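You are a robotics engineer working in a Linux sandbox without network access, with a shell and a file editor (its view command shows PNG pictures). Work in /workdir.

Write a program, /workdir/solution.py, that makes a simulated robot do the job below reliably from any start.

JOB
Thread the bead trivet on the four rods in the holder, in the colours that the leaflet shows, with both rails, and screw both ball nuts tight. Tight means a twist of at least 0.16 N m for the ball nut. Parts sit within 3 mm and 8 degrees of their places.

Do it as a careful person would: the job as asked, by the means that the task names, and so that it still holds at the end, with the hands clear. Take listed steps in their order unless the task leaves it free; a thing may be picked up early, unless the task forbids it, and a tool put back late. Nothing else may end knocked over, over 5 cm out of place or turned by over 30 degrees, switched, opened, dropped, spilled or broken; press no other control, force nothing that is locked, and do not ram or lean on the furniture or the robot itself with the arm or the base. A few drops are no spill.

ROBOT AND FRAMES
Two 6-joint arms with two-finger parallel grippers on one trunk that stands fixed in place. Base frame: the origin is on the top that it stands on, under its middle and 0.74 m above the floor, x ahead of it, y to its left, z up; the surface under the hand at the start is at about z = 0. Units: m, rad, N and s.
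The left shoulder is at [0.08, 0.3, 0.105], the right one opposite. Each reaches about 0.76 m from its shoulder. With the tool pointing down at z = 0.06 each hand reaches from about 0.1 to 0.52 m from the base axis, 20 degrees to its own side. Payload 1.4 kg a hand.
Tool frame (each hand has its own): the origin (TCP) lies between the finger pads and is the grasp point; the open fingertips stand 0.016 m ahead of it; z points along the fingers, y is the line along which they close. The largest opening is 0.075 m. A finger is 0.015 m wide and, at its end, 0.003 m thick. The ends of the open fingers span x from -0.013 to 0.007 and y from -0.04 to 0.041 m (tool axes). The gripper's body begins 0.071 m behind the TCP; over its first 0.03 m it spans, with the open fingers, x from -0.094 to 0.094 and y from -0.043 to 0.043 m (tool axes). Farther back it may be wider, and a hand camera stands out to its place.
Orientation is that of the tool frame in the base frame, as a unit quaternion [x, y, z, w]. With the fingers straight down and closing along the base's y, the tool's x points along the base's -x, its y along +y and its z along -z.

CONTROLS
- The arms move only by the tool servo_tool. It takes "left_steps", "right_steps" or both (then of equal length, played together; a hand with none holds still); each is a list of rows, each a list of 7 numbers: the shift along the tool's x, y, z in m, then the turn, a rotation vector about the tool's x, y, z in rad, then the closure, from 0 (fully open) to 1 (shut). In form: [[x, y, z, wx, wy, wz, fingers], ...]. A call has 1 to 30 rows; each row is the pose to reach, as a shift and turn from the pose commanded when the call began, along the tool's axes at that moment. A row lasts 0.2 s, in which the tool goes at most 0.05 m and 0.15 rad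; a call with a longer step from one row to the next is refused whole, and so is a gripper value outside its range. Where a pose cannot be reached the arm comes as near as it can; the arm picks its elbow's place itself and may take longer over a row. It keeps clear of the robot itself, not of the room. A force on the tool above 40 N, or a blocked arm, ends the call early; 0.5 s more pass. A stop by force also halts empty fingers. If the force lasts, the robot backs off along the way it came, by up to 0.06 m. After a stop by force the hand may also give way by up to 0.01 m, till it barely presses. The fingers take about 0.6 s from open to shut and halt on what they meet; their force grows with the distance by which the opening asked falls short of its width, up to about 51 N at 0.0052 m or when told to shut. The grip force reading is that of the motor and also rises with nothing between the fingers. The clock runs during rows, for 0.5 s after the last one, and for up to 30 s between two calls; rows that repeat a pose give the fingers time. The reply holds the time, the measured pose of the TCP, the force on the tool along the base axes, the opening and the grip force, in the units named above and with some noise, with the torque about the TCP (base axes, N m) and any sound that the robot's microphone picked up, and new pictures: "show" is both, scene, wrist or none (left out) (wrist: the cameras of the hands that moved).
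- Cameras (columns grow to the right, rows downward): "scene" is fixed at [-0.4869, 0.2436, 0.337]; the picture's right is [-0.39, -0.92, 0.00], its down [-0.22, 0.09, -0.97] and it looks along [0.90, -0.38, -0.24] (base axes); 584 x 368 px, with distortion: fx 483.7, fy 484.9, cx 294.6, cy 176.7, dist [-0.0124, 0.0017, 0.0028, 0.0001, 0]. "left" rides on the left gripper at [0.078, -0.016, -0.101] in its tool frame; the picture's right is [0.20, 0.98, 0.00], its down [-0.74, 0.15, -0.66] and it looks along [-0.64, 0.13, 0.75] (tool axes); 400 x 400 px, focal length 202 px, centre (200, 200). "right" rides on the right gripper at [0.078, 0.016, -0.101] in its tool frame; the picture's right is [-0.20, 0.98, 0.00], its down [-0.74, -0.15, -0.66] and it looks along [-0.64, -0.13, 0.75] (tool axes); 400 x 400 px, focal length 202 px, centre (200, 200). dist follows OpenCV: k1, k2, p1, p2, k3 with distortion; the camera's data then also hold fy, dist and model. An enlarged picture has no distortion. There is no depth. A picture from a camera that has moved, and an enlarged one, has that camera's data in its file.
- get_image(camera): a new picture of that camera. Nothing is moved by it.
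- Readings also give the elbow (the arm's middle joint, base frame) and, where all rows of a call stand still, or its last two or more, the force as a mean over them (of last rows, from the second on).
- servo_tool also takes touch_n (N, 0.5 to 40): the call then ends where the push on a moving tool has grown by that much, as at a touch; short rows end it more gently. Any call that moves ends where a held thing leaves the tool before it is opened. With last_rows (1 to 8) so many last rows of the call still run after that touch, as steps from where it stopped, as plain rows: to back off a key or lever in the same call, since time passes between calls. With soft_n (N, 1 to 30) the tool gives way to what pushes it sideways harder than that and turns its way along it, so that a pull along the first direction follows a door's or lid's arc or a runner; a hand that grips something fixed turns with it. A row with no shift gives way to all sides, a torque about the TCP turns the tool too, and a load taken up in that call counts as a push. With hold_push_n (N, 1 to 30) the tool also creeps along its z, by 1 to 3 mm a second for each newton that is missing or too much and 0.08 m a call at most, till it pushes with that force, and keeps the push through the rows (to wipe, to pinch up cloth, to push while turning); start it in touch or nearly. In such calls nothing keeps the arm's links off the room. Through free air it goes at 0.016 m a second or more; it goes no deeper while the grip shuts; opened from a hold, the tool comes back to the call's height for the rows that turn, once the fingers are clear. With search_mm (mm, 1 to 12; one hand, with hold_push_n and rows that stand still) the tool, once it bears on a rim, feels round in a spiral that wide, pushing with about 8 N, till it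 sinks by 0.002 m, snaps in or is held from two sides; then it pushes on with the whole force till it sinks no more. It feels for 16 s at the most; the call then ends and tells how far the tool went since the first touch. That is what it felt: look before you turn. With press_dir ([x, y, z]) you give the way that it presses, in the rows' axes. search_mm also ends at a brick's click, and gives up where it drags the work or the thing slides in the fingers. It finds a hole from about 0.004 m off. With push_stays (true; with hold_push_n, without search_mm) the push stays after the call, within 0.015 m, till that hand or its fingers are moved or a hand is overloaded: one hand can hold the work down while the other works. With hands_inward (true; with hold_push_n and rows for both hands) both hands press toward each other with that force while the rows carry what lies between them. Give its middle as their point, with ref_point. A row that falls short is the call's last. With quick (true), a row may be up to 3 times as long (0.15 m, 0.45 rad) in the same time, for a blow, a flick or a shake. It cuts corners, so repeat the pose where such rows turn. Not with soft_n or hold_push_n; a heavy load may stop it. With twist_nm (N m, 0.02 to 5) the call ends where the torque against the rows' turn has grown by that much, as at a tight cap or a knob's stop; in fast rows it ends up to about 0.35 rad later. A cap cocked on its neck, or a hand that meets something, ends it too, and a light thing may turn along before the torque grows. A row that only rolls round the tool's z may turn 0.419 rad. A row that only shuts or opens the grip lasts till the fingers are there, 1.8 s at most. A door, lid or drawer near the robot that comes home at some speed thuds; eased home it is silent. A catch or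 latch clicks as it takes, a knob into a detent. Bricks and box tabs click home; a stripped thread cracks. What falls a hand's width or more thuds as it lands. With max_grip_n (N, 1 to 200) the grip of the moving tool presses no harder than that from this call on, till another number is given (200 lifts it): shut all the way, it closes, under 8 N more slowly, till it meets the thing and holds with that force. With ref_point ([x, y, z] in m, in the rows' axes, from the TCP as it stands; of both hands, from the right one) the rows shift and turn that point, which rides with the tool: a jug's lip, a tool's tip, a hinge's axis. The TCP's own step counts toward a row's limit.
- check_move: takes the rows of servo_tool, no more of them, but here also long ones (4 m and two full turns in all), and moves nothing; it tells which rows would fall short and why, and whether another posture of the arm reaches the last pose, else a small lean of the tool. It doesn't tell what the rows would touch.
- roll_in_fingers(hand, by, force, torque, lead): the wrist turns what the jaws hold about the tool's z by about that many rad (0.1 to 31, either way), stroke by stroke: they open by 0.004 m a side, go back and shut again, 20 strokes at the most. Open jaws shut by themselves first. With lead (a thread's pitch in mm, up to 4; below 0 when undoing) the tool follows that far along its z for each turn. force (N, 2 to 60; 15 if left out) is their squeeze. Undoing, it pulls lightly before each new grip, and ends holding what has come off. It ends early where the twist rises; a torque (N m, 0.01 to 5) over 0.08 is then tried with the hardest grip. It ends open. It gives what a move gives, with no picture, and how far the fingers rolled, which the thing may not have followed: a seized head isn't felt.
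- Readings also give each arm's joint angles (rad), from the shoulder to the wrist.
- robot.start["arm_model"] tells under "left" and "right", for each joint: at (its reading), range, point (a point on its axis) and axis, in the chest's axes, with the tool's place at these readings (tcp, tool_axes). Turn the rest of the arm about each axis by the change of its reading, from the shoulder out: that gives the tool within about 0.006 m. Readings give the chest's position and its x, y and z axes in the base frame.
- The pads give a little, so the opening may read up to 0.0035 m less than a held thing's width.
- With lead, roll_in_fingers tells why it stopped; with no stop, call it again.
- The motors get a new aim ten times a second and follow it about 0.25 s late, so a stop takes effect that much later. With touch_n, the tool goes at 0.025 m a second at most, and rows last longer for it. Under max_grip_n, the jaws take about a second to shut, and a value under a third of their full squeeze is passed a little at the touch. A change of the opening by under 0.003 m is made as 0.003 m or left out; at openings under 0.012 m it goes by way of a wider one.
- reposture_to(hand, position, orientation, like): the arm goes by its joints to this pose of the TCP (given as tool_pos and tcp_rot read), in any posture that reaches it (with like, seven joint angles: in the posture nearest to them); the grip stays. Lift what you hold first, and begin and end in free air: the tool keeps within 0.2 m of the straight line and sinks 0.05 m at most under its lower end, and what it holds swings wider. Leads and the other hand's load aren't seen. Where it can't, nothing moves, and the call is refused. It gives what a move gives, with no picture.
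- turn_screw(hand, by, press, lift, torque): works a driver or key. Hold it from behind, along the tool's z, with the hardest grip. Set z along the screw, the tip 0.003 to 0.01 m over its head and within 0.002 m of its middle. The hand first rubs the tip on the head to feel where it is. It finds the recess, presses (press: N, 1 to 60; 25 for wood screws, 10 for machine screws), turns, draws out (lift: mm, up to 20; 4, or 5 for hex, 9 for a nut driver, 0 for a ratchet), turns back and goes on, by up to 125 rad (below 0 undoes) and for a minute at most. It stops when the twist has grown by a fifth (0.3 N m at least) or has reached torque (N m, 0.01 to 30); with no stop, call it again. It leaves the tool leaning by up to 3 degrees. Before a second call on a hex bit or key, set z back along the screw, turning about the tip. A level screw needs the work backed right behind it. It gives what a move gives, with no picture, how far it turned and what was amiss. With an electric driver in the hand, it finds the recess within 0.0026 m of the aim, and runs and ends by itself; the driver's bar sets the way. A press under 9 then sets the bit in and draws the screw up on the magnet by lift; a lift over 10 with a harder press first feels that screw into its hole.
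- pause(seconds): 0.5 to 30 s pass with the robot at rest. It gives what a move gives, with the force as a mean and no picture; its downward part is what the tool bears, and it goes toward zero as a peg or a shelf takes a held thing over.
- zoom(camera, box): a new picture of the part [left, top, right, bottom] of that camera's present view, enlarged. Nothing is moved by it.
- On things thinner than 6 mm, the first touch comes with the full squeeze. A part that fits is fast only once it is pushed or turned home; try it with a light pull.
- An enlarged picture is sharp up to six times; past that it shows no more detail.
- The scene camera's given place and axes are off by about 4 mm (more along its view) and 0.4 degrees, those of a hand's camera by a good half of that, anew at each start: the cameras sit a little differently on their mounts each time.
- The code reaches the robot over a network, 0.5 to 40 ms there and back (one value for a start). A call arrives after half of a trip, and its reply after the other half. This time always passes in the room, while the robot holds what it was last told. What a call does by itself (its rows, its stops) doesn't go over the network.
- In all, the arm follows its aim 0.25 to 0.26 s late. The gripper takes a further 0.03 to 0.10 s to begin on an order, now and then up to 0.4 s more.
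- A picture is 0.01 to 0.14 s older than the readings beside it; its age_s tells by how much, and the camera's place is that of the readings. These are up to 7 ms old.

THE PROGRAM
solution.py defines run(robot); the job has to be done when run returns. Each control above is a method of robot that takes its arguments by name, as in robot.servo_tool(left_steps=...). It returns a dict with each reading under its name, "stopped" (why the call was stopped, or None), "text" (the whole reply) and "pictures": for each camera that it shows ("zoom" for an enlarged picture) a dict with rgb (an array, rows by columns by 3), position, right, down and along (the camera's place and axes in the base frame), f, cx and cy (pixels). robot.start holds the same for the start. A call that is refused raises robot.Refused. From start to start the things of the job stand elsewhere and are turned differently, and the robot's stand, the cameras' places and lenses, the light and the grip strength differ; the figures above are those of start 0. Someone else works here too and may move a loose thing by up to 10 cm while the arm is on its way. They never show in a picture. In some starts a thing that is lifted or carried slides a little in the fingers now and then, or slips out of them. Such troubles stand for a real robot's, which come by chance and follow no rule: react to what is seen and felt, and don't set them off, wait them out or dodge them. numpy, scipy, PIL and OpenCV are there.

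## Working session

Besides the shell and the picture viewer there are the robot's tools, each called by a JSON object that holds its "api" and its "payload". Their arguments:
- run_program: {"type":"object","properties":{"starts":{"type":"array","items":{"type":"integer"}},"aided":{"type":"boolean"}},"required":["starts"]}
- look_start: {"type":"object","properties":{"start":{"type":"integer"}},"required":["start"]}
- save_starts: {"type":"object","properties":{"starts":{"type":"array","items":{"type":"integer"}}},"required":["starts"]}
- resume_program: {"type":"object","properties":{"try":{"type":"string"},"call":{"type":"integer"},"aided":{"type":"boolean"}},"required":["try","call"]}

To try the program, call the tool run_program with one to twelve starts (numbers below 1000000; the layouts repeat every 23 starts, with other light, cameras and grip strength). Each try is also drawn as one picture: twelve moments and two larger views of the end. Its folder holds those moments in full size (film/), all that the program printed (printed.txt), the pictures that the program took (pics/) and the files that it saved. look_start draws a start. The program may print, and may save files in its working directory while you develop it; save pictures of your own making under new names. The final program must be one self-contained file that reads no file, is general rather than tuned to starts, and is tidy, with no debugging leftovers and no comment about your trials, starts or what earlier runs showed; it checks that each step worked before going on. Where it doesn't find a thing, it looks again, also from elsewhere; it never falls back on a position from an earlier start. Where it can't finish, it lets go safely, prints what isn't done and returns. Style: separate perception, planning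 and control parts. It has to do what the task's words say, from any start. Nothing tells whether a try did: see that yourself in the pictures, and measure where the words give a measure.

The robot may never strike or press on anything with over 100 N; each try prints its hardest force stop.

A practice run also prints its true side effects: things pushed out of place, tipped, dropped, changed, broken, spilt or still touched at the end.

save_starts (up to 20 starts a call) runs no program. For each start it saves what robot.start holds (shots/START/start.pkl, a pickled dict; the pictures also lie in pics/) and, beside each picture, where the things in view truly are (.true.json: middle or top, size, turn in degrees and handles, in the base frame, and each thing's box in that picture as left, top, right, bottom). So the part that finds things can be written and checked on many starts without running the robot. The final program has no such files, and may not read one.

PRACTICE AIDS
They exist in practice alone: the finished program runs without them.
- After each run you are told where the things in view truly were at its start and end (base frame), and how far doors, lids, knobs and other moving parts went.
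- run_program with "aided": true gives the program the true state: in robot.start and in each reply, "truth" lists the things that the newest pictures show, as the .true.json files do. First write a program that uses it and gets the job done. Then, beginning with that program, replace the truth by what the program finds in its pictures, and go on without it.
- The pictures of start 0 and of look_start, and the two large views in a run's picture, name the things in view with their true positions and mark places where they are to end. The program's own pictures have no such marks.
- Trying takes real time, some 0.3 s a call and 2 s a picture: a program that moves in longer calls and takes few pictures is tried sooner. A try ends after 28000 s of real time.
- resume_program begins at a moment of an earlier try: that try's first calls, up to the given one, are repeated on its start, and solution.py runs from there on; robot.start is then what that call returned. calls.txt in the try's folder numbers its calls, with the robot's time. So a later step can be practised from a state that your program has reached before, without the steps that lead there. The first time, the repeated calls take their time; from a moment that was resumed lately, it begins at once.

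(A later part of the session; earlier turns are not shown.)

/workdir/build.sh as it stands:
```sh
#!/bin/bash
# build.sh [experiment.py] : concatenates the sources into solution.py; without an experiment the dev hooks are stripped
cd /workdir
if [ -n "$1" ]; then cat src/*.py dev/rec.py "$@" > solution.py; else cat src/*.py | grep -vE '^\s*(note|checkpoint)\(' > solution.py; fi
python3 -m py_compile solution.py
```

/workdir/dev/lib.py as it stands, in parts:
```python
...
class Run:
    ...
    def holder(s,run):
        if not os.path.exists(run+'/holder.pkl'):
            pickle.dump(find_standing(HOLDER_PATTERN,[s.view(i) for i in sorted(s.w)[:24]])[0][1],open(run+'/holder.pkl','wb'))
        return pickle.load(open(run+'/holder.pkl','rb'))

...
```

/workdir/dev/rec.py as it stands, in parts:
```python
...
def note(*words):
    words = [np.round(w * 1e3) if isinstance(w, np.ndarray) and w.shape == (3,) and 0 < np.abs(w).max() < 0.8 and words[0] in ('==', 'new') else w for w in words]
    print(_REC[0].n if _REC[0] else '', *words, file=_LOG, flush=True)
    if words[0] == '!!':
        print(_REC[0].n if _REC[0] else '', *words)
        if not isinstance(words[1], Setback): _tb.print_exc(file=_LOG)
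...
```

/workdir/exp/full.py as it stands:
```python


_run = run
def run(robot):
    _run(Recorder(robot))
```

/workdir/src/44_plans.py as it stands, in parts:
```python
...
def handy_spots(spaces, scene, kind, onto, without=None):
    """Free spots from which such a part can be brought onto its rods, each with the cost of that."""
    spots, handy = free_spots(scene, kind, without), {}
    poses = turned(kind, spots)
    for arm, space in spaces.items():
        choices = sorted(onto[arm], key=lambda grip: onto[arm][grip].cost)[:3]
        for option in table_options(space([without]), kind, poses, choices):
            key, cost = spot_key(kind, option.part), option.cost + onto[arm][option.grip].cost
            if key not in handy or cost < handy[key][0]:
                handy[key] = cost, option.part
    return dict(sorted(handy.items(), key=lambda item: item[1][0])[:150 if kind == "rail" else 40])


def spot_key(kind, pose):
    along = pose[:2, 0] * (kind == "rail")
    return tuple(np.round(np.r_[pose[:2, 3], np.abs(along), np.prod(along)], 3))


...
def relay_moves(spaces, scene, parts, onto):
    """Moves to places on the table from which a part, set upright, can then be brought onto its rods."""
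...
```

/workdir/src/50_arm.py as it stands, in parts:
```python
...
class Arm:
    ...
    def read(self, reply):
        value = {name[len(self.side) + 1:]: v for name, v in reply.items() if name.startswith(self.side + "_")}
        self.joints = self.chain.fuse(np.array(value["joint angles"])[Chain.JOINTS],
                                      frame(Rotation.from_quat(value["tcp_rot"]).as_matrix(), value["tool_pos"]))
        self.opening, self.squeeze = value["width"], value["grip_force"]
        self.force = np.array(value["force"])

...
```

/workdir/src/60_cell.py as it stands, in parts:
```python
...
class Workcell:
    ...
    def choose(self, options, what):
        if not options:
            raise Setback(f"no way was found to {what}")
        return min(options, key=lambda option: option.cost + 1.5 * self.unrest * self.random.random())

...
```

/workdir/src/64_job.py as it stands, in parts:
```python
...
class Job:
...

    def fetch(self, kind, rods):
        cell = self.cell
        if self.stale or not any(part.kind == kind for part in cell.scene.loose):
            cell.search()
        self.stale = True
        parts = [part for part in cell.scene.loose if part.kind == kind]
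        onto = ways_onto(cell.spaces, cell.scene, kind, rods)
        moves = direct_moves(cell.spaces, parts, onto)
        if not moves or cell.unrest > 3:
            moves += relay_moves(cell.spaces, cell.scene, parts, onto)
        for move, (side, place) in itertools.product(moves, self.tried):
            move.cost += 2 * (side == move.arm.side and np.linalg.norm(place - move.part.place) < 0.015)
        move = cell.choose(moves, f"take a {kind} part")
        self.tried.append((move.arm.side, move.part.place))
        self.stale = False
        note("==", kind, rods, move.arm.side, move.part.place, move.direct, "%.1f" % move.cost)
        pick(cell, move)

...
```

```bash
cd /workdir && awk '$1>=515 && $1<=646' runs/027_start34/log.txt | cut -c1-330
```

```text
515   part sup 0.97 n 40 moved [ 0.1  0.  -0.   0.   0.   0. ]
516   holder sup 0.93 n 289 doubt 0.23 moved [-0.2 -1.2 -0.8  7.1 -1.2 -0.1]
516   sunk [  0.5  -1.  -12.4] [-0.9  0.5 -0.4]
519   holder sup 0.93 n 287 doubt 0.21 moved [-0.3  1.   0.6 -6.6 -0.  -1.6]
519   share 1.0
519 checkpoint
519 == pink [1] left [535. 376.   4.] True 2.9
522   part sup 0.76 n 72 moved [-2.5  2.1  2.2  0.   0.   0. ]
522   stands 73
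522 !! the pink part lies another way up
522 == pink [1] left [370. 236.   4.] True 3.8
524 new purple [374. 330.  15.]
525   part sup 0.97 n 72 moved [-0.4  0.3  0.9  0.   0.   0. ]
525   stands 1
529   part sup 0.88 n 72 moved [0.8 1.1 0.2 0.  0.  0. ]
529   at [ 1.   0.9  0.   0.5 -0.6 -1.7] elbow 1.93
531   down [ 1.3  0.7 -0.4  0.2 -1.3 -2.4] [-0.9  0.3  2.2]
535   part sup 1.00 n 38 moved [-0.2 -1.  -1.1  0.   0.   0. ]
535   axis 1.2 [ 0.5  1.1 57.3]
535   held [0.6 0.2 1.4] 0.0236
536 heard : thud
537 !! injected drop near [368.5 176.3 166.6]
539 !! lost
578 stock [('rail', 653, 258), ('rail', 166, -149), ('nut', 429, -7), ('nut', 394, 53), ('pink', 345, 179), ('pink', 532, 376), ('purple', 374, 332), ('purple', 411, 294), ('teal', 207, 117), ('teal', 153, 22), ('teal', 188, 192), ('teal', 133, 96), ('cream', 160, 144), ('cream', 513, 396), ('cream', 621, 272)]
578 == pink [1] left [345. 179.   4.] True 2.3
582   part sup 0.82 n 72 moved [ 0.9  0.9 -1.5  0.   0.   0. ]
582   stands 74
582 !! the pink part lies another way up
582 == pink [1] left [532. 376.   4.] True 5.3
585   part sup 0.74 n 72 moved [-1.9  1.6  2.1  0.   0.   0. ]
585   stands 110
585 !! the pink part lies another way up
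585 == pink [1] left [524. 380.  21.] False 6.7
588   part sup 0.64 n 72 moved [-3.5  2.3  2.4  0.   0.   0. ]
588   stands 47
588 !! the pink part lies another way up
589 == pink [1] left [531. 385.  16.] False 13.2
591 new nut [541. 365.  11.]
591 !! the pink part is not where it was
628 stock [('rail', 654, 256), ('rail', 168, -149), ('nut', 428, -7), ('nut', 392, 53), ('pink', 344, 179), ('pink', 532, 376), ('purple', 411, 294), ('purple', 374, 332), ('teal', 209, 118), ('teal', 153, 22), ('teal', 187, 192), ('teal', 133, 96), ('cream', 161, 145), ('cream', 510, 396), ('cream', 619, 272)]
628 == pink [1] right [344. 179.   4.] False 3.7
630 new purple [385. 359.  15.]
631   part sup 0.81 n 72 moved [-4.9 -4.8  3.1  0.   0.   0. ]
631   stands 104
631 !! the pink part lies another way up
631 == pink [1] left [532. 376.   4.] False 7.1
635   part sup 0.76 n 72 moved [-2.7  1.9  2.   0.   0.   0. ]
635   stands 107
635 !! the pink part lies another way up
635 == pink [1] left [348. 169.  21.] False 9.1
638   part sup 0.75 n 72 moved [ 2.7 -3.5 -2.4  0.   0.   0. ]
638   stands 2
642   part sup 0.82 n 72 moved [ 0.2 -0.3  0.1  0.   0.   0. ]
642   at [ 0.1  0.3 -0.   2.4  0.3  3.1] elbow 2.49
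643   down [ 0.3 -0.5  1.4  1.7 -4.5  1.8] [-0.4 -0.3  0.2]
646   part sup 0.87 n 38 moved [ 0.2 -0.2 -0.   0.   0.   0. ]
646   axis 0.9 [-0.7  0.7 57.3]
646   held [-1.6  0.  -0.4] 0.0236
646 == put by left [240. 540.   0.] 6.3 slant 24
```

```bash
cd /workdir && for d in runs/0*; do printf "%s  L%s  %s\n" $d $(( ${d##*start} % 23 )) "$(tail -1 $d/printed.txt 2>/dev/null | cut -c1-100)"; done | tail -62; df -h . | tail -1; du -sh runs
```

```text
runs/002_start1  L1  
runs/003_start16  L16  dict_keys(['stopped', 'text', '4.00 times; it has an f, cx and cy of its own', 'truth', 'pictures'])
runs/004_start14  L14   p [0.2983 0.057  0.2141] err mm [-1.7  7.  -5.9] rot err deg [0.99 0.83 1.37] f [-1.6  1.6 -2.3] tq
runs/005_start14  L14  
runs/006_start14  L14  
runs/007_start16  L16   p [ 0.2987 -0.4497  0.1174] err mm [-1.3  0.3 -2.6] rot err deg [-6.08 -8.14 19.37] f [-2.   2.5 -0
runs/008_start16  L16  right hand would fall short: row 1 (row 1: the arm is stretched; short by 0.061 m and 0.0 rad; no cl
runs/008_start7  L7  right hand would fall short: row 1 (row 1: the arm is stretched; short by 0.06 m and 0.0 rad; no cle
runs/009_start12  L12  
runs/009_start4  L4  
runs/009_start9  L9  
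runs/010_start0  L0  
runs/010_start11  L11  
runs/010_start15  L15  
runs/010_start16  L16  
runs/010_start18  L18  
runs/010_start19  L19  
runs/010_start2  L2  
runs/010_start7  L7  
runs/010_start8  L8  
runs/011_start0  L0  359.50285935401917 325.6
runs/012_start2  L2  185.0670359134674
runs/013_start0  L0  981.0524380207062
runs/014_start0  L0  
runs/015_start0  L0  406.55682492256165
runs/015_start11  L11  959.137904882431
runs/015_start2  L2  ValueError: min() iterable argument is empty
runs/015_start7  L7  279.37016558647156
runs/016_start0  L0  
runs/017_start11  L11  ValueError: min() iterable argument is empty
runs/018_start11  L11  <run_path>.Setback: the nut part is not where it was
runs/019_start11  L11  ValueError: min() iterable argument is empty
runs/020_start11  L11  774 !! the nut part does not show where it should be
runs/021_start11  L11  952 !! the left arm was stopped: stopped in row 3 (left hand): the held thing left the tool; the com
runs/022_start11  L11  886 !! the left arm was stopped: stopped in row 3 (left hand): the torque grew by the amount asked; 
runs/023_start15  L15  The trivet is threaded and both nuts are tight.
runs/023_start16  L16  Not done: rail on rod 1, 2, 3, 4; teal on rod 1; cream on rod 2; cream on rod 3; teal on rod 4; purp
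runs/023_start19  L19  The trivet is threaded and both nuts are tight.
runs/023_start4  L4  Not done: pink on rod 3; cream on rod 4; rail on rod 1, 2, 3, 4; teal on rod 1; cream on rod 2; crea
runs/024_start1  L1  Not done: nut on rod 4; tightening 1 of the nuts (the nut part lies another way up).
runs/024_start10  L10  Not done: rail on rod 1, 2, 3, 4; nut on rod 1; nut on rod 4; tightening 2 of the nuts (no way was f
runs/024_start13  L13  The trivet is threaded and both nuts are tight.
runs/024_start16  L16  The trivet is threaded and both nuts are tight.
runs/024_start3  L3  The trivet is threaded and both nuts are tight.
runs/024_start4  L4  The trivet is threaded and both nuts are tight.
runs/024_start5  L5  Not done: nut on rod 4; tightening 1 of the nuts (the nut part is not where it was).
runs/024_start6  L6  The trivet is threaded and both nuts are tight.
runs/025_start24  L1  The trivet is threaded and both nuts are tight.
runs/025_start28  L5  The trivet is threaded and both nuts are tight.
runs/025_start33  L10  Not done: rail on rod 1, 2, 3, 4; nut on rod 1; nut on rod 4; tightening 2 of the nuts (no way was f
runs/025_start39  L16  The trivet is threaded and both nuts are tight.
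runs/026_start25  L2  all 6 threaded
runs/026_start30  L7  Not done: pink on rod 2; pink on rod 3; cream on rod 4; rail on rod 1, 2, 3, 4; teal on rod 1; cream
runs/026_start34  L11  Not done: pink on rod 2; pink on rod 3; cream on rod 4; rail on rod 1, 2, 3, 4; teal on rod 1; cream
runs/026_start40  L17  all 6 threaded
runs/027_start25  L2  all 6 threaded
runs/027_start30  L7  Not done: pink on rod 2; pink on rod 3; cream on rod 4; rail on rod 1, 2, 3, 4; teal on rod 1; cream
runs/027_start34  L11  Not done: pink on rod 2; pink on rod 3; cream on rod 4; rail on rod 1, 2, 3, 4; teal on rod 1; cream
runs/027_start40  L17  all 6 threaded
/dev/vda        252G  6.2G   75G   8% /
4.3G	runs
```

```bash
cd /workdir && python3 - <<'E'
import re
p='src/64_job.py'; s=open(p).read()
old=s[s.index("        if not moves or cell.unrest > 3:"):s.index("        self.stale = False\n        note(")]
new='''        if all(self.attempts(move) > 2 for move in moves):
            moves = relay_moves(cell.spaces, cell.scene, parts, onto) or moves
        for move in moves:
            move.cost += 2 * self.attempts(move)
        move = cell.choose(moves, f"take a {kind} part")
        self.tried.append((move.arm, move.part.middle))
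'''
s=s.replace(old,new)
s=s.replace('''    def fetch(self, kind, rods):
''','''    def attempts(self, move):
        """How often this arm has gone for a part at this place since the job last got on."""
        return sum(arm is move.arm and np.linalg.norm(place - move.part.middle) < 0.015 for arm, place in self.tried)

    def fetch(self, kind, rods):
''')
open(p,'w').write(s)
p='src/44_plans.py'; s=open(p).read()
s=s.replace('''            key, cost = spot_key(kind, option.part), option.cost + onto[arm][option.grip].cost
''','''            key, way = spot_key(kind, option.part), np.linalg.norm(option.part[:3, 3] - scene.holder[:3, 3])
            cost = option.cost + onto[arm][option.grip].cost + way
''')
open(p,'w').write(s)
E
sed -n 48,75p src/64_job.py; cat src/40_space.py
```

```text
        elif sum(kind == "nut" for kind, _ in self.threaded) > self.tight:
            screw_down(self.cell)
            self.tight += 1
        else:
            self.fetch(*self.steps[len(self.threaded)])

    def attempts(self, move):
        """How often this arm has gone for a part at this place since the job last got on."""
        return sum(arm is move.arm and np.linalg.norm(place - move.part.middle) < 0.015 for arm, place in self.tried)

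    def fetch(self, kind, rods):
        cell = self.cell
        if self.stale or not any(part.kind == kind for part in cell.scene.loose):
            cell.search()
        self.stale = True
        parts = [part for part in cell.scene.loose if part.kind == kind]
        onto = ways_onto(cell.spaces, cell.scene, kind, rods)
        moves = direct_moves(cell.spaces, parts, onto)
        if all(self.attempts(move) > 2 for move in moves):
            moves = relay_moves(cell.spaces, cell.scene, parts, onto) or moves
        for move in moves:
            move.cost += 2 * self.attempts(move)
        move = cell.choose(moves, f"take a {kind} part")
        self.tried.append((move.arm, move.part.middle))
        self.stale = False
        note("==", kind, rods, move.arm.side, move.part.place, move.direct, "%.1f" % move.cost)
        pick(cell, move)



# ======================================================================================
# Planning
# ======================================================================================

def beaded(start, end, radius, spacing):
    """A capsule as a row of spheres (x, y, z, radius)."""
    count = int(np.linalg.norm(np.subtract(end, start)) / spacing) + 2
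    return np.c_[np.linspace(start, end, count), np.full(count, radius)]


def moved(pose, spheres):
    return np.c_[carry(pose, spheres[:, :3]), spheres[:, 3]]


def part_spheres(kind):
    if kind == "rail":
        return np.vstack([beaded([-0.052, y, 0.007], [0.052, y, 0.007], 0.0075, 0.007) for y in (-0.002, 0.002)])
    return np.array([[*middle_of(kind), width_of(kind) / 2]])


def holder_spheres():
    rods = [beaded(tip * [1, 1, 0], tip - [0, 0, 0.002], ROD_RADIUS, 0.003) for tip in ROD_TIPS]
    plate = [beaded([-0.091, y, 0.005], [0.091, y, 0.005], 0.006, 0.007) for y in (-0.029, 0.029)]
    ends = [beaded([x, -0.029, 0.005], [x, 0.029, 0.005], 0.006, 0.007) for x in (-0.091, 0.091)]
    socket = [beaded([-0.064, y, 0.016], [0.064, y, 0.016], 0.009, 0.008) for y in (-0.011, 0.011)]
    return np.vstack(rods + plate + ends + socket)


def link_spheres(calibration, q):
    """Spheres round an arm's elbow, forearm and wrist motors, for an array of postures."""
    points = calibration.chain.skeleton(q + calibration.values[:6])[0] + calibration.values[12:]
    shoulder, elbow, forearm, wrist = np.moveaxis(points, -2, 0)
    outward = unit(np.cross(np.cross(forearm - wrist, forearm - elbow), forearm - wrist))
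    links = [shoulder + t * (elbow - shoulder) for t in (0.65, 0.82, 1.0)]
    links += [elbow + t * (forearm - elbow) for t in (0.25, 0.5, 0.75, 1.0)]
    return np.stack(links + [forearm + 0.04 * outward, wrist + 0.045 * outward], -2), 0.042


@lru_cache
def hand_hulls(opening):
    """Corner points and face planes of the gripper's convex pieces, the camera included."""
    motor = corners([-0.075, -0.031, -0.2], [-0.013, 0.031, -0.095])
    camera = np.vstack([corners([0.07, -0.032, -0.125], [0.102, 0.032, -0.095]),
                        corners([-0.015, -0.025, -0.135], [-0.01, 0.025, -0.1])])
    return [(piece, np.unique(ConvexHull(piece).equations.round(6), axis=0))
            for piece in gripper_pieces(opening) + [motor, camera]]


MAST = np.vstack([[0, 0, 0.025, 0.058], beaded([0, 0, 0.07], [-0.17, 0, 0.47], 0.036, 0.03)])


class Space:
    """What one arm has to keep clear of."""

    def __init__(self, scene, calibration, other, other_joints, without=()):
        self.calibration = calibration
        leaflet = carry(scene.leaflet, leaflet_corners())
        rims = [beaded(leaflet[a], leaflet[b], 0.004, 0.012)
                for a, b in ((0, 1), (0, 2), (1, 3), (2, 3), (2, 4), (3, 5))]
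        parts = [moved(p.pose, part_spheres(p.kind)) for p in scene.loose if p not in without]
        parts += [moved(scene.holder @ p.pose, part_spheres(p.kind)) for p in scene.stack()]
        feet = [beaded(foot, foot + 0.11 * UP, 0.055, 0.03)
                for foot in (c.chain.foot + c.values[12:] for c in (calibration, other))]
        links, radius = link_spheres(other, other_joints)
        hand = carry(other.tool(other_joints), np.vstack([piece for piece, _ in hand_hulls(FULL_OPENING)]))
        self.spheres = np.vstack([moved(scene.holder, holder_spheres()), MAST, *rims, *parts, *feet,
                                  np.c_[links, np.full(len(links), radius)], np.c_[hand, np.full(len(hand), 0.035)]])
        self.easel = ConvexHull(leaflet).equations
        self.back = scene.holder[:3, 1] * np.sign(scene.holder[:3, 1] @ scene.leaflet[:3, 1])
        self.wall = max([(leaflet @ self.back).max()] + [p.place @ self.back + 0.09 for p in scene.loose])

    def clearance(self, q, opening, load=None, floor=0.0, fingertips=0.0):
        """Least distance to anything, per posture; load holds the spheres of a carried part."""
        q = np.reshape(q, (-1, 6))
        return np.concatenate([self.measure(q[k:k + 200], round(opening, 3), load, floor, fingertips)
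                               for k in range(0, len(q), 200)] or [np.zeros(0)])

    def measure(self, q, opening, load, floor, fingertips):
        tool, hulls = self.calibration.tool(q), hand_hulls(opening)
        middles, radius = link_spheres(self.calibration, q)
        radii = np.full(middles.shape[1], radius)
        if load is not None:
            middles, radii = np.hstack([middles, carry(tool, load[:, :3])]), np.r_[radii, load[:, 3]]
        gaps = cdist(middles.reshape(-1, 3), self.spheres[:, :3]) - self.spheres[:, 3]
        least = (gaps.min(1).reshape(len(q), -1) - radii).min(1)

        vertices = np.vstack([piece for piece, _ in hulls])
        points, radii = np.hstack([middles, carry(tool, vertices)]), np.r_[radii, np.zeros(len(vertices))]
        above = points[..., 2] - floor + np.r_[np.zeros(middles.shape[1]), fingertips * (vertices[:, 2] > -0.02)]
        off_easel = (points @ self.easel[:, :3].T + self.easel[:, 3]).max(-1)
        least = np.minimum(least, (np.minimum.reduce([above, off_easel, self.wall - points @ self.back]) - radii).min(1))

        local = carry(inverse(tool), self.spheres[:, :3])
        for piece, planes in hulls:
            reach = np.linalg.norm(piece - piece.mean(0), axis=1).max() + self.spheres[:, 3] + 0.04
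            posture, sphere = np.nonzero(((local - piece.mean(0)) ** 2).sum(-1) < reach ** 2)
            gaps = (local[posture, sphere] @ planes[:, :3].T + planes[:, 3]).max(1) - self.spheres[sphere, 3]
            np.minimum.at(least, posture, gaps)
        return np.minimum(least, 0.04)


JOINT_WEIGHTS = np.array([1.0, 1.0, 0.8, 0.5, 0.5, 0.3])
TUCKED = np.array([0.0, -0.35, 1.75, 1.15, np.pi / 2, 0.0])


def between(start, goal, step):
    count = int(np.ceil(np.abs((goal - start) * JOINT_WEIGHTS).max() / step)) + 1
    return np.linspace(start, goal, max(count, 2))


def find_route(space, start, goal, opening, load=None):
    """Postures through which the arm gets from start to goal with room to spare, or None."""
    def room(q):
        return space.clearance(q, opening, load, floor=0.02)

    ends = np.array([start, goal])
    end_room, end_places = room(ends), space.calibration.tool(ends)[:, :3, 3]

    def free(q, margin):
        away = cdist(space.calibration.tool(q)[:, :3, 3], end_places)
        return room(q) >= np.minimum((end_room - 0.002 + 0.15 * away).min(1), margin)

    if free(between(start, goal, 0.02), 0.024).all():
        return [goal]
    random, chain = np.random.default_rng(0), space.calibration.chain
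    for count, margin in ((120, 0.024), (400, 0.024), (400, 0.015)):
        nodes = start + np.clip(random.uniform(-0.4, 1.4, (count, 1)), 0, 1) * (goal - start)
        pull = random.uniform(0, 1, (count, 1)) ** 1.5 * random.uniform(0.3, 1.3, (count, 6)) * [0, 1, 1, 1, 1, 0.5]
        nodes += pull * (TUCKED - nodes) + random.normal(0, 0.2, (count, 6)) * random.uniform(0, 1, (count, 1))
        nodes = nodes[chain.slack(nodes) > 0.04]
        nodes = np.vstack([ends, nodes[free(nodes, margin)]])
        lengths = cdist(nodes * JOINT_WEIGHTS, nodes * JOINT_WEIGHTS) + 0.08
        lengths[0, 1] = lengths[1, 0] = 0.0
        passed = set()
        for _ in range(4 * count):
            before = dijkstra(lengths, indices=0, return_predecessors=True)[1]
            if before[1] < 0:
                break
            path = [1]
            while path[0]:
                path.insert(0, before[path[0]])
            for a, b in zip(path, path[1:]):
                if (a, b) not in passed and not free(between(nodes[a], nodes[b], 0.02), margin).all():
                    lengths[a, b] = lengths[b, a] = 0.0
                    break
                passed.add((a, b))
            else:
                return list(nodes[path[1:]])
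    return None
```

```bash
cd /workdir && ./build.sh exp/full.py && timeout 500 python3 tmp/plan_all.py 0 2>&1 | tail -15 | cut -c1-220
```

```text
start0 16s max 3.5 piR20/1 puR20/1 puR15/1 piR20/1 crR20/1 piR20/1 piL30/2 crR20/1 (raL 2) raL30/2 teR20/0 crR20/1 crR15/1 teR20/1 puR20/1 teR20/1 teR15/1 puL30/2 (raR 9) raL40/5 nuR15/2 [right 20 130] nuL35/4 [right 20 
start4 8s max 0.9 piR25/1 puR20/1 puR20/1 piR20/1 crR25/1 piR20/2 piL30/2 crR20/1 raL35/2 teR20/0 crR20/1 crR20/2 teR20/1 puR20/1 teR20/1 teR30/3 puR25/1 (raR 9) raL40/5 nuR20/2 [right 20 130] nuR15/2 [right 20 130]
start8 8s max 1.1 piR20/1 puR20/1 puL30/1 piR25/1 crR20/1 piR25/2 piR35/4 crR20/1 raL35/2 teR20/1 crR20/1 crR20/2 teR25/1 puR20/1 teR25/1 teR35/4 puR30/1 (raR 6) raL40/5 nuR20/2 [right 25 130] nuR15/2 [right 20 130]
start11 28s max 8.7 piL20/1 puL20/1 puL20/1 piL20/1 crL20/1 piL15/2 piL25/1 crL20/0 (raL 4) raR40/3 teL20/1 crL20/1 crL20/2 teL20/0 puL20/1 teL20/1 teL20/1 puL25/1 (raL 9) raR40/5 nuL15/2 [left 20 135] (nuR 11) nuL20/2 [
start15 8s max 0.8 piL20/1 puL20/1 puL25/1 piL25/1 crL20/1 piL15/2 piL20/1 crL20/1 raR40/5 teL20/1 crL20/2 crL20/2 teL20/0 puL20/1 teL20/1 teL20/1 puL25/1 (raL 8) raR40/6 nuL20/2 [left 20 130] nuL20/3 [left 25 135]
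start18 17s max 4.7 piR25/1 puL25/1 puR20/1 piR20/1 crR20/1 piR15/1 piL20/1 crL20/1 raR20/1 teR20/0 crL25/1 crL25/2 teR20/0 puL30/1 teR20/1 teR20/1 puL20/1 (raL 6) raR15/4 nuR15/2 [right 20 130] nuR20/2 [right 20 130]
```

{"api": "run_program", "payload": {"starts": [56,48,53,58]}}

```text
start 56: the program ran to its end; ended at 1556 s after 1155 calls; force stops 0; side effects: none; picture: runs/028_start56/film.png
truly, at the start (base frame, m): trivet bead middle [0.495, -0.314, 0.015], turned -24.0 degrees; trivet bead middle [0.138, 0.054, 0.015], turned -46.0 degrees; trivet bead middle [0.252, 0.013, 0.015], turned -46.0 degrees; trivet bead middle [0.396, -0.271, 0.015], turned -24.0 degrees; trivet bead middle [0.177, 0.091, 0.015], turned -46.0 degrees; trivet bead middle [0.101, 0.092, 0.015], turned -46.0 degrees; trivet bead middle [0.213, -0.024, 0.015], turned -46.0 degrees; trivet bead middle [0.424, -0.342, 0.015], turned -24.0 degrees; trivet rail middle [0.21, 0.208, 0.007], turned -46.0 degrees; trivet bead middle [0.544, -0.336, 0.015], turned -24.0 degrees; trivet bead middle [0.176, 0.015, 0.015], turned -46.0 degrees; trivet bead middle [0.139, 0.13, 0.015], turned -46.0 degrees; trivet bead middle [0.445, -0.292, 0.015], turned -24.0 degrees; trivet bead middle [0.522, -0.385, 0.015], turned -24.0 degrees; trivet bead middle [0.374, -0.32, 0.015], turned -24.0 degrees; trivet bead middle [0.473, -0.364, 0.015], turned -24.0 degrees
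truly, at the end (base frame, m): trivet bead middle [0.362, -0.086, 0.056], turned 32.0 degrees; trivet bead middle [0.381, -0.105, 0.035], turned -142.0 degrees; trivet bead middle [0.362, -0.086, 0.035], turned -123.0 degrees; trivet bead middle [0.4, -0.124, 0.035], turned -39.0 degrees; trivet bead middle [0.363, -0.086, 0.092], turned -157.0 degrees; trivet bead middle [0.381, -0.105, 0.056], turned -180.0 degrees; trivet bead middle [0.343, -0.067, 0.035], turned -95.0 degrees; trivet bead middle [0.344, -0.067, 0.056], turned -5.0 degrees; trivet rail middle [0.371, -0.095, 0.074], turned -45.0 degrees; trivet bead middle [0.362, -0.086, 0.113], turned -67.0 degrees; trivet bead middle [0.399, -0.124, 0.056], turned -113.0 degrees; trivet bead middle [0.381, -0.105, 0.092], turned -146.0 degrees; trivet bead middle [0.399, -0.124, 0.092], turned -18.0 degrees; trivet bead middle [0.343, -0.068, 0.113], turned -9.0 degrees; trivet bead middle [0.343, -0.068, 0.092], turned -9.0 degrees; trivet bead middle [0.381, -0.105, 0.113], turned -31.0 degrees
704 !! no way was found to take a rail part
1006 !! the nut part is not where it was
1009 !! the nut part is not where it was
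The trivet is threaded and both nuts are tight.

start 48: the program ran to its end; ended at 1365 s after 966 calls; force stops 0; side effects: none; picture: runs/028_start48/film.png
truly, at the start (base frame, m): trivet bead middle [0.34, -0.358, 0.015], turned -91.0 degrees; trivet bead middle [0.288, 0.235, 0.015], turned -84.0 degrees; trivet bead middle [0.353, 0.133, 0.015], turned -84.0 degrees; trivet bead middle [0.342, -0.25, 0.015], turned -91.0 degrees; trivet bead middle [0.342, 0.24, 0.015], turned -84.0 degrees; trivet bead middle [0.283, 0.288, 0.015], turned -84.0 degrees; trivet bead middle [0.299, 0.127, 0.015], turned -84.0 degrees; trivet bead middle [0.287, -0.303, 0.015], turned -91.0 degrees; trivet rail middle [0.492, 0.228, 0.007], turned -84.0 degrees; trivet bead middle [0.339, -0.412, 0.015], turned -91.0 degrees; trivet bead middle [0.294, 0.181, 0.015], turned -84.0 degrees; trivet bead middle [0.336, 0.294, 0.015], turned -84.0 degrees; trivet bead middle [0.341, -0.304, 0.015], turned -91.0 degrees; trivet bead middle [0.285, -0.411, 0.015], turned -91.0 degrees; trivet bead middle [0.288, -0.249, 0.015], turned -91.0 degrees; trivet bead middle [0.286, -0.357, 0.015], turned -91.0 degrees
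truly, at the end (base frame, m): trivet bead middle [0.345, -0.066, 0.056], turned -23.0 degrees; trivet bead middle [0.345, -0.04, 0.113], turned -114.0 degrees; trivet bead middle [0.345, -0.093, 0.035], turned -93.0 degrees; trivet bead middle [0.345, -0.04, 0.035], turned -42.0 degrees; trivet bead middle [0.345, -0.093, 0.092], turned -142.0 degrees; trivet bead middle [0.345, -0.093, 0.056], turned -103.0 degrees; trivet bead middle [0.345, -0.12, 0.035], turned -89.0 degrees; trivet bead middle [0.345, -0.12, 0.056], turned -61.0 degrees; trivet rail middle [0.346, -0.079, 0.131], turned -90.0 degrees; trivet bead middle [0.346, -0.12, 0.092], turned -29.0 degrees; trivet bead middle [0.345, -0.066, 0.092], turned -113.0 degrees; trivet bead middle [0.345, -0.04, 0.056], turned -113.0 degrees; trivet bead middle [0.345, -0.04, 0.092], turned -44.0 degrees; trivet bead middle [0.344, -0.067, 0.035], turned 22.0 degrees; trivet bead middle [0.345, -0.093, 0.113], turned -29.0 degrees; trivet bead middle [0.345, -0.066, 0.113], turned -6.0 degrees
818 !! the nut part has rolled in the fingers
The trivet is threaded and both nuts are tight.

start 53: the program ran to its end; ended at 1487 s after 1112 calls; force stops 0; side effects: none; picture: runs/028_start53/film.png
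truly, at the start (base frame, m): trivet bead middle [0.484, -0.353, 0.015], turned -34.0 degrees; trivet bead middle [0.125, 0.059, 0.015], turned -44.0 degrees; trivet bead middle [0.24, 0.022, 0.015], turned -44.0 degrees; trivet bead middle [0.394, -0.293, 0.015], turned -34.0 degrees; trivet bead middle [0.162, 0.098, 0.015], turned -44.0 degrees; trivet bead middle [0.086, 0.096, 0.015], turned -44.0 degrees; trivet bead middle [0.202, -0.016, 0.015], turned -44.0 degrees; trivet bead middle [0.409, -0.368, 0.015], turned -34.0 degrees; trivet rail middle [0.28, 0.138, 0.007], turned -10.0 degrees; trivet bead middle [0.528, -0.384, 0.015], turned -34.0 degrees; trivet bead middle [0.163, 0.021, 0.015], turned -44.0 degrees; trivet bead middle [0.123, 0.135, 0.015], turned -44.0 degrees; trivet bead middle [0.439, -0.323, 0.015], turned -34.0 degrees; trivet bead middle [0.498, -0.428, 0.015], turned -34.0 degrees; trivet bead middle [0.364, -0.337, 0.015], turned -34.0 degrees; trivet bead middle [0.453, -0.398, 0.015], turned -34.0 degrees
truly, at the end (base frame, m): trivet bead middle [0.363, -0.086, 0.056], turned 86.0 degrees; trivet bead middle [0.363, -0.086, 0.035], turned -32.0 degrees; trivet bead middle [0.381, -0.104, 0.035], turned -118.0 degrees; trivet bead middle [0.381, -0.105, 0.056], turned -53.0 degrees; trivet bead middle [0.381, -0.105, 0.092], turned -152.0 degrees; trivet bead middle [0.343, -0.068, 0.035], turned -161.0 degrees; trivet bead middle [0.399, -0.124, 0.035], turned -144.0 degrees; trivet bead middle [0.362, -0.086, 0.092], turned -69.0 degrees; trivet rail middle [0.372, -0.096, 0.074], turned -45.0 degrees; trivet bead middle [0.362, -0.086, 0.113], turned -78.0 degrees; trivet bead middle [0.4, -0.124, 0.056], turned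 -109.0 degrees; trivet bead middle [0.343, -0.068, 0.056], turned -55.0 degrees; trivet bead middle [0.343, -0.068, 0.092], turned -41.0 degrees; trivet bead middle [0.343, -0.068, 0.113], turned -22.0 degrees; trivet bead middle [0.399, -0.123, 0.092], turned -30.0 degrees; trivet bead middle [0.381, -0.105, 0.113], turned -41.0 degrees
352 !! the rail part has not gone onto its rod
404 !! the rail part has not gone onto its rod
530 !! the cream part has rolled in the fingers
835 !! the nut part has moved
The trivet is threaded and both nuts are tight.

start 58: the program ran to its end; ended at 1620 s after 1165 calls; force stops 0; side effects: none; picture: runs/028_start58/film.png
truly, at the start (base frame, m): trivet bead middle [0.606, -0.233, 0.015], turned -41.0 degrees; trivet bead middle [0.126, 0.059, 0.015], turned -51.0 degrees; trivet bead middle [0.525, -0.162, 0.015], turned -41.0 degrees; trivet bead middle [0.168, 0.093, 0.015], turned -51.0 degrees; trivet bead middle [0.092, 0.101, 0.015], turned -51.0 degrees; trivet bead middle [0.194, -0.025, 0.015], turned -51.0 degrees; trivet bead middle [0.53, -0.238, 0.015], turned -41.0 degrees; trivet rail middle [0.332, 0.134, 0.007], turned -37.0 degrees; trivet bead middle [0.647, -0.269, 0.015], turned -41.0 degrees; trivet bead middle [0.16, 0.017, 0.015], turned -51.0 degrees; trivet bead middle [0.565, -0.197, 0.015], turned -41.0 degrees; trivet bead middle [0.611, -0.309, 0.015], turned -41.0 degrees; trivet bead middle [0.489, -0.203, 0.015], turned -41.0 degrees; trivet bead middle [0.57, -0.274, 0.015], turned -41.0 degrees; trivet rail middle [0.473, -0.054, 0.007], turned -92.0 degrees; ball nut middle [0.296, 0.265, 0.012], turned -88.0 degrees
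truly, at the end (base frame, m): trivet bead middle [0.362, -0.087, 0.056], turned 59.0 degrees; trivet bead middle [0.343, -0.068, 0.113], turned -150.0 degrees; trivet bead middle [0.4, -0.123, 0.113], turned -110.0 degrees; trivet bead middle [0.4, -0.124, 0.035], turned -98.0 degrees; trivet bead middle [0.343, -0.068, 0.056], turned -123.0 degrees; trivet bead middle [0.343, -0.067, 0.035], turned -166.0 degrees; trivet bead middle [0.381, -0.106, 0.056], turned -68.0 degrees; trivet bead middle [0.362, -0.086, 0.092], turned -59.0 degrees; trivet rail middle [0.372, -0.095, 0.074], turned -45.0 degrees; trivet bead middle [0.362, -0.086, 0.113], turned -77.0 degrees; trivet bead middle [0.381, -0.105, 0.092], turned -148.0 degrees; trivet bead middle [0.4, -0.124, 0.056], turned -92.0 degrees; trivet bead middle [0.4, -0.123, 0.092], turned -65.0 degrees; trivet bead middle [0.381, -0.105, 0.035], turned -37.0 degrees; trivet bead middle [0.344, -0.068, 0.092], turned -60.0 degrees; trivet bead middle [0.381, -0.105, 0.113], turned -58.0 degrees
44 !! the pink part is not where it was
152 !! the purple part has rolled in the fingers
195 !! the pink part is not where it was
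251 !! the cream part has rolled in the fingers
733 !! the teal part has not gone onto its rod
The trivet is threaded and both nuts are tight.
```

```bash
cd /workdir; for s in 56 48 53 58; do echo == $s; grep -E "nut gap|== screw" runs/028_start$s/log.txt; grep -E "stroke.*True" runs/028_start$s/log.txt | cut -c1-120; done; echo; awk '$1>=660 && $1<=790' runs/028_start56/log.txt | cut -c1-260
```

```text
== 56
905 == screw right [320. 190.]
1003   nut gap -1.5 strokes 16 stops 2
1060 == screw right [335. 200.]
1154   nut gap -1.8 strokes 15 stops 2
985   stroke 35 True w 24.6 g 28 [ 2.1 -2.4  1.1] [ 0.3 -0.2  0.2]
991   stroke 27 True w 24.6 g 40 [ 1.5 -0.7  2.7] [-0.1  0.2  0.9]
997   stroke 7 True w 24.3 g 39 [ 3.7 -2.9  1.7] [-0.6 -0.2  0.3]
1136   stroke 90 True w 24.6 g 26 [-0.8 -3.1  3.1] [0.7 0.2 0.2]
1142   stroke 26 True w 24.3 g 39 [ 2.8 -4.5  3.4] [-0.8  0.7  0.5]
1148   stroke 6 True w 24.3 g 40 [ 2.9 -2.4  3. ] [ 0.  -0.7  0.6]
== 48
683 == screw right [   5. -120.]
785   nut gap -1.2 strokes 17 stops 2
871 == screw left [285. 150.]
965   nut gap -1.0 strokes 15 stops 2
767   stroke 15 True w 24.8 g 24 [-0.1  1.2 -0.4] [-0.2  0.   1. ]
773   stroke 35 True w 24.4 g 39 [ 0.8 -1.4  0.3] [-0.5 -0.3 -1.1]
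779   stroke 3 True w 24.8 g 40 [ 0.2  0.8 -0.5] [0.3 0.7 0.6]
947   stroke 106 True w 24.4 g 25 [-0.3 -2.4  1.3] [-1.   1.6 -0.8]
953   stroke 21 True w 24.4 g 40 [ 1.7 -0.4  2. ] [-0.4  0.1  0.2]
959   stroke 5 True w 24.7 g 41 [ 0.7 -1.3  1.9] [-0.1  0.6  0.7]
== 53
885 == screw right [320. 185.]
983   nut gap -1.1 strokes 16 stops 2
1013 == screw right [330. 200.]
1111   nut gap -1.7 strokes 16 stops 2
965   stroke 27 True w 24.8 g 26 [ 1.7 -1.3  0.9] [ 0.5 -0.6  0.8]
971   stroke 43 True w 24.5 g 40 [ 1.2 -2.1  1.5] [-0.6  1.1  0.7]
977   stroke 3 True w 24.5 g 42 [ 0.8 -0.   1.2] [ 0.4 -0.7 -0.4]
1093   stroke 52 True w 24.8 g 26 [ 2.4 -3.7  1.4] [ 0.   0.1 -0.2]
1099   stroke 24 True w 24.5 g 42 [ 3.5 -1.6  2.2] [0.1 0.2 0.2]
1105   stroke 4 True w 24.5 g 42 [ 4.1 -1.2  1. ] [-0.8  0.1  0.4]
== 58
917 == screw right [320. 190.]
1015   nut gap -1.3 strokes 16 stops 2
1069 == screw right [335. 200.]
1164   nut gap -1.8 strokes 15 stops 2
997   stroke 107 True w 24.5 g 27 [ 1.1 -0.   1.9] [ 0.4  0.4 -0.2]
1003   stroke 29 True w 24.7 g 44 [0.7 0.1 0.3] [-0.7  0.1 -0.6]
1009   stroke 5 True w 24.5 g 41 [ 3.  -1.2  1.1] [-0.3 -0.5  0.1]
1146   stroke 114 True w 24.7 g 24 [ 3.9 -2.6  1.7] [ 0.5 -0.4  0. ]
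1152   stroke 21 True w 24.5 g 42 [ 0.4 -1.6  0.5] [-0.5  0.4  0.3]
1158   stroke 2 True w 24.5 g 41 [1.8 1.6 1.3] [0.1 0.8 0.3]

660   holder sup 0.91 n 251 doubt 0.15 moved [ 0.4 -0.6  0.4  3.9  1.2 -1. ]
663   aimed [ 0.5 -0.3 -0.   0.4  0.6 -0.9]
664   part sup 0.93 n 40 moved [-0.1  0.1  0.1  0.   0.   0. ]
664   axis 2.1 [ 1.   1.8 57.3]
665   holder sup 0.85 n 258 doubt 0.12 moved [ 0.   0.1 -0.1 -0.4 -0.2  0.2]
665   miss [ 0.7 -0.3 -0.   0.3  0.1 -0.7]
667   part sup 0.78 n 40 moved [-0.1  0.   0.   0.   0.   0. ]
668   holder sup 0.88 n 235 doubt 0.17 moved [-0.6  0.2 -1.5 -8.  -7.7 -1.9]
668   sunk [ -0.4  -0.7 -12.8] [-0.7 -0.7 -0.5]
671   holder sup 0.91 n 250 doubt 0.23 moved [-0.3  0.6  1.2  6.3  7.2  3.6]
671   share 0.8709677419354839
671 checkpoint
671 == purple [3] right [ 525. -393.    4.] True 0.6
674   part sup 0.83 n 72 moved [-1.6  1.1  0.9  0.   0.   0. ]
674   stands 0
678   part sup 0.83 n 72 moved [-0.6  0.4  1.7  0.   0.   0. ]
678   at [-0.2  0.9 -0.   4.5  1.7  1.3] elbow 1.40
680   down [-0.1  0.2 -0.7  6.9  2.2 -0. ] [-1.6  0.3  1. ]
684   part sup 1.00 n 39 moved [ 1.  -0.4 -1.6  0.   0.   0. ]
684   axis 2.2 [ 1.7  1.5 57.3]
684   held [-0.1 -0.2  2.5] 0.0235
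689   part sup 1.00 n 38 moved [-0.5  0.   0.4  0.   0.   0. ]
689   axis 5.1 [ 2.9  4.3 57.1]
690   holder sup 0.81 n 355 doubt 0.17 moved [ 1.1 -1.3  0.6 -0.2  2.7 -2.5]
696   aimed [-0.5 -0.1 -0.  -1.6  2.   1.2]
697   part sup 0.97 n 38 moved [ 0.1 -0.  -0.   0.   0.   0. ]
697   axis 6.2 [ 3.5  5.1 57. ]
698   holder sup 0.83 n 351 doubt 0.16 moved [ 0.5 -0.8 -0.2  0.2 -1.1 -2. ]
698   miss [ 0.  -0.8 -0.  -1.1  0.5 -0.8]
700   part sup 0.92 n 38 moved [ 0.4 -0.  -0.3  0.   0.   0. ]
701   holder sup 0.83 n 282 doubt 0.25 moved [ 0.3  1.3 -0.8 -7.7  3.1  0.1]
701   sunk [ -0.1  -0.6 -11.6] [ 0.  -1.   0.5]
704   holder sup 0.82 n 282 doubt 0.25 moved [-1.1  0.3  0.4  5.7 -2.7  4.3]
704   share 1.0
704 checkpoint
704 !! no way was found to take a rail part
742 stock [('rail', 708, -286), ('nut', 167, -155), ('nut', 469, -76)]
742 == rail [0, 1, 2, 3] right [ 708. -286.    0.] False 15.6
744   rail fits [(np.float64(0.88), 127), (np.float64(0.64), 130), (np.float64(0.72), 107)]
745   part sup 1.00 n 127 moved [-1.3  0.   0.5 -3.5  6.  -8.5]
752   part sup 0.97 n 108 moved [-0.9 -1.1  1.  -0.2 -2.7 -2.8]
752   at [-1.2 -0.9 -0.  -2.5  0.3 -1.6] elbow 0.65
755   down [-2.9 -0.3 -5.1 -2.8  8.2 -1.2] [-2.8  0.2  4.6]
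759   deeper [-5.6  1.2 -1.6 -1.4 12.6  0.8] [0.4 0.4 2.9] 25.4
762   part sup 0.88 n 74 moved [ 6.5  3.  -0.9 -2.7  9.5 -0.5]
762   held [-4.9 -0.1  5.3] 0.0178
762 == put by right [ 240. -150.    0.] 6.6 slant 1
764   part sup 0.92 n 75 moved [ 0.1  0.3  0.2 20.4 -4.7 -1.1]
766   set [  1.6  -1.1  -2.5   3.  -34.1  -0.2] [-1.6 -1.5  7.5]
768 == rail [0, 1, 2, 3] left [ 240. -150.    0.] True 5.4
771 new nut [ 144. -183.   11.]
771   rail fits [(np.float64(0.96), 118), (np.float64(0.69), 108), (np.float64(0.68), 127)]
772   part sup 0.96 n 119 moved [ 0.2  0.8  0.3  2.3 -1.9  1.4]
782   part sup 0.97 n 135 moved [-0.4  0.6  0.2  3.6 18.1  0.7]
782   at [-1.3  2.3 -0.   6.1 19.1  1. ] elbow 1.76
```

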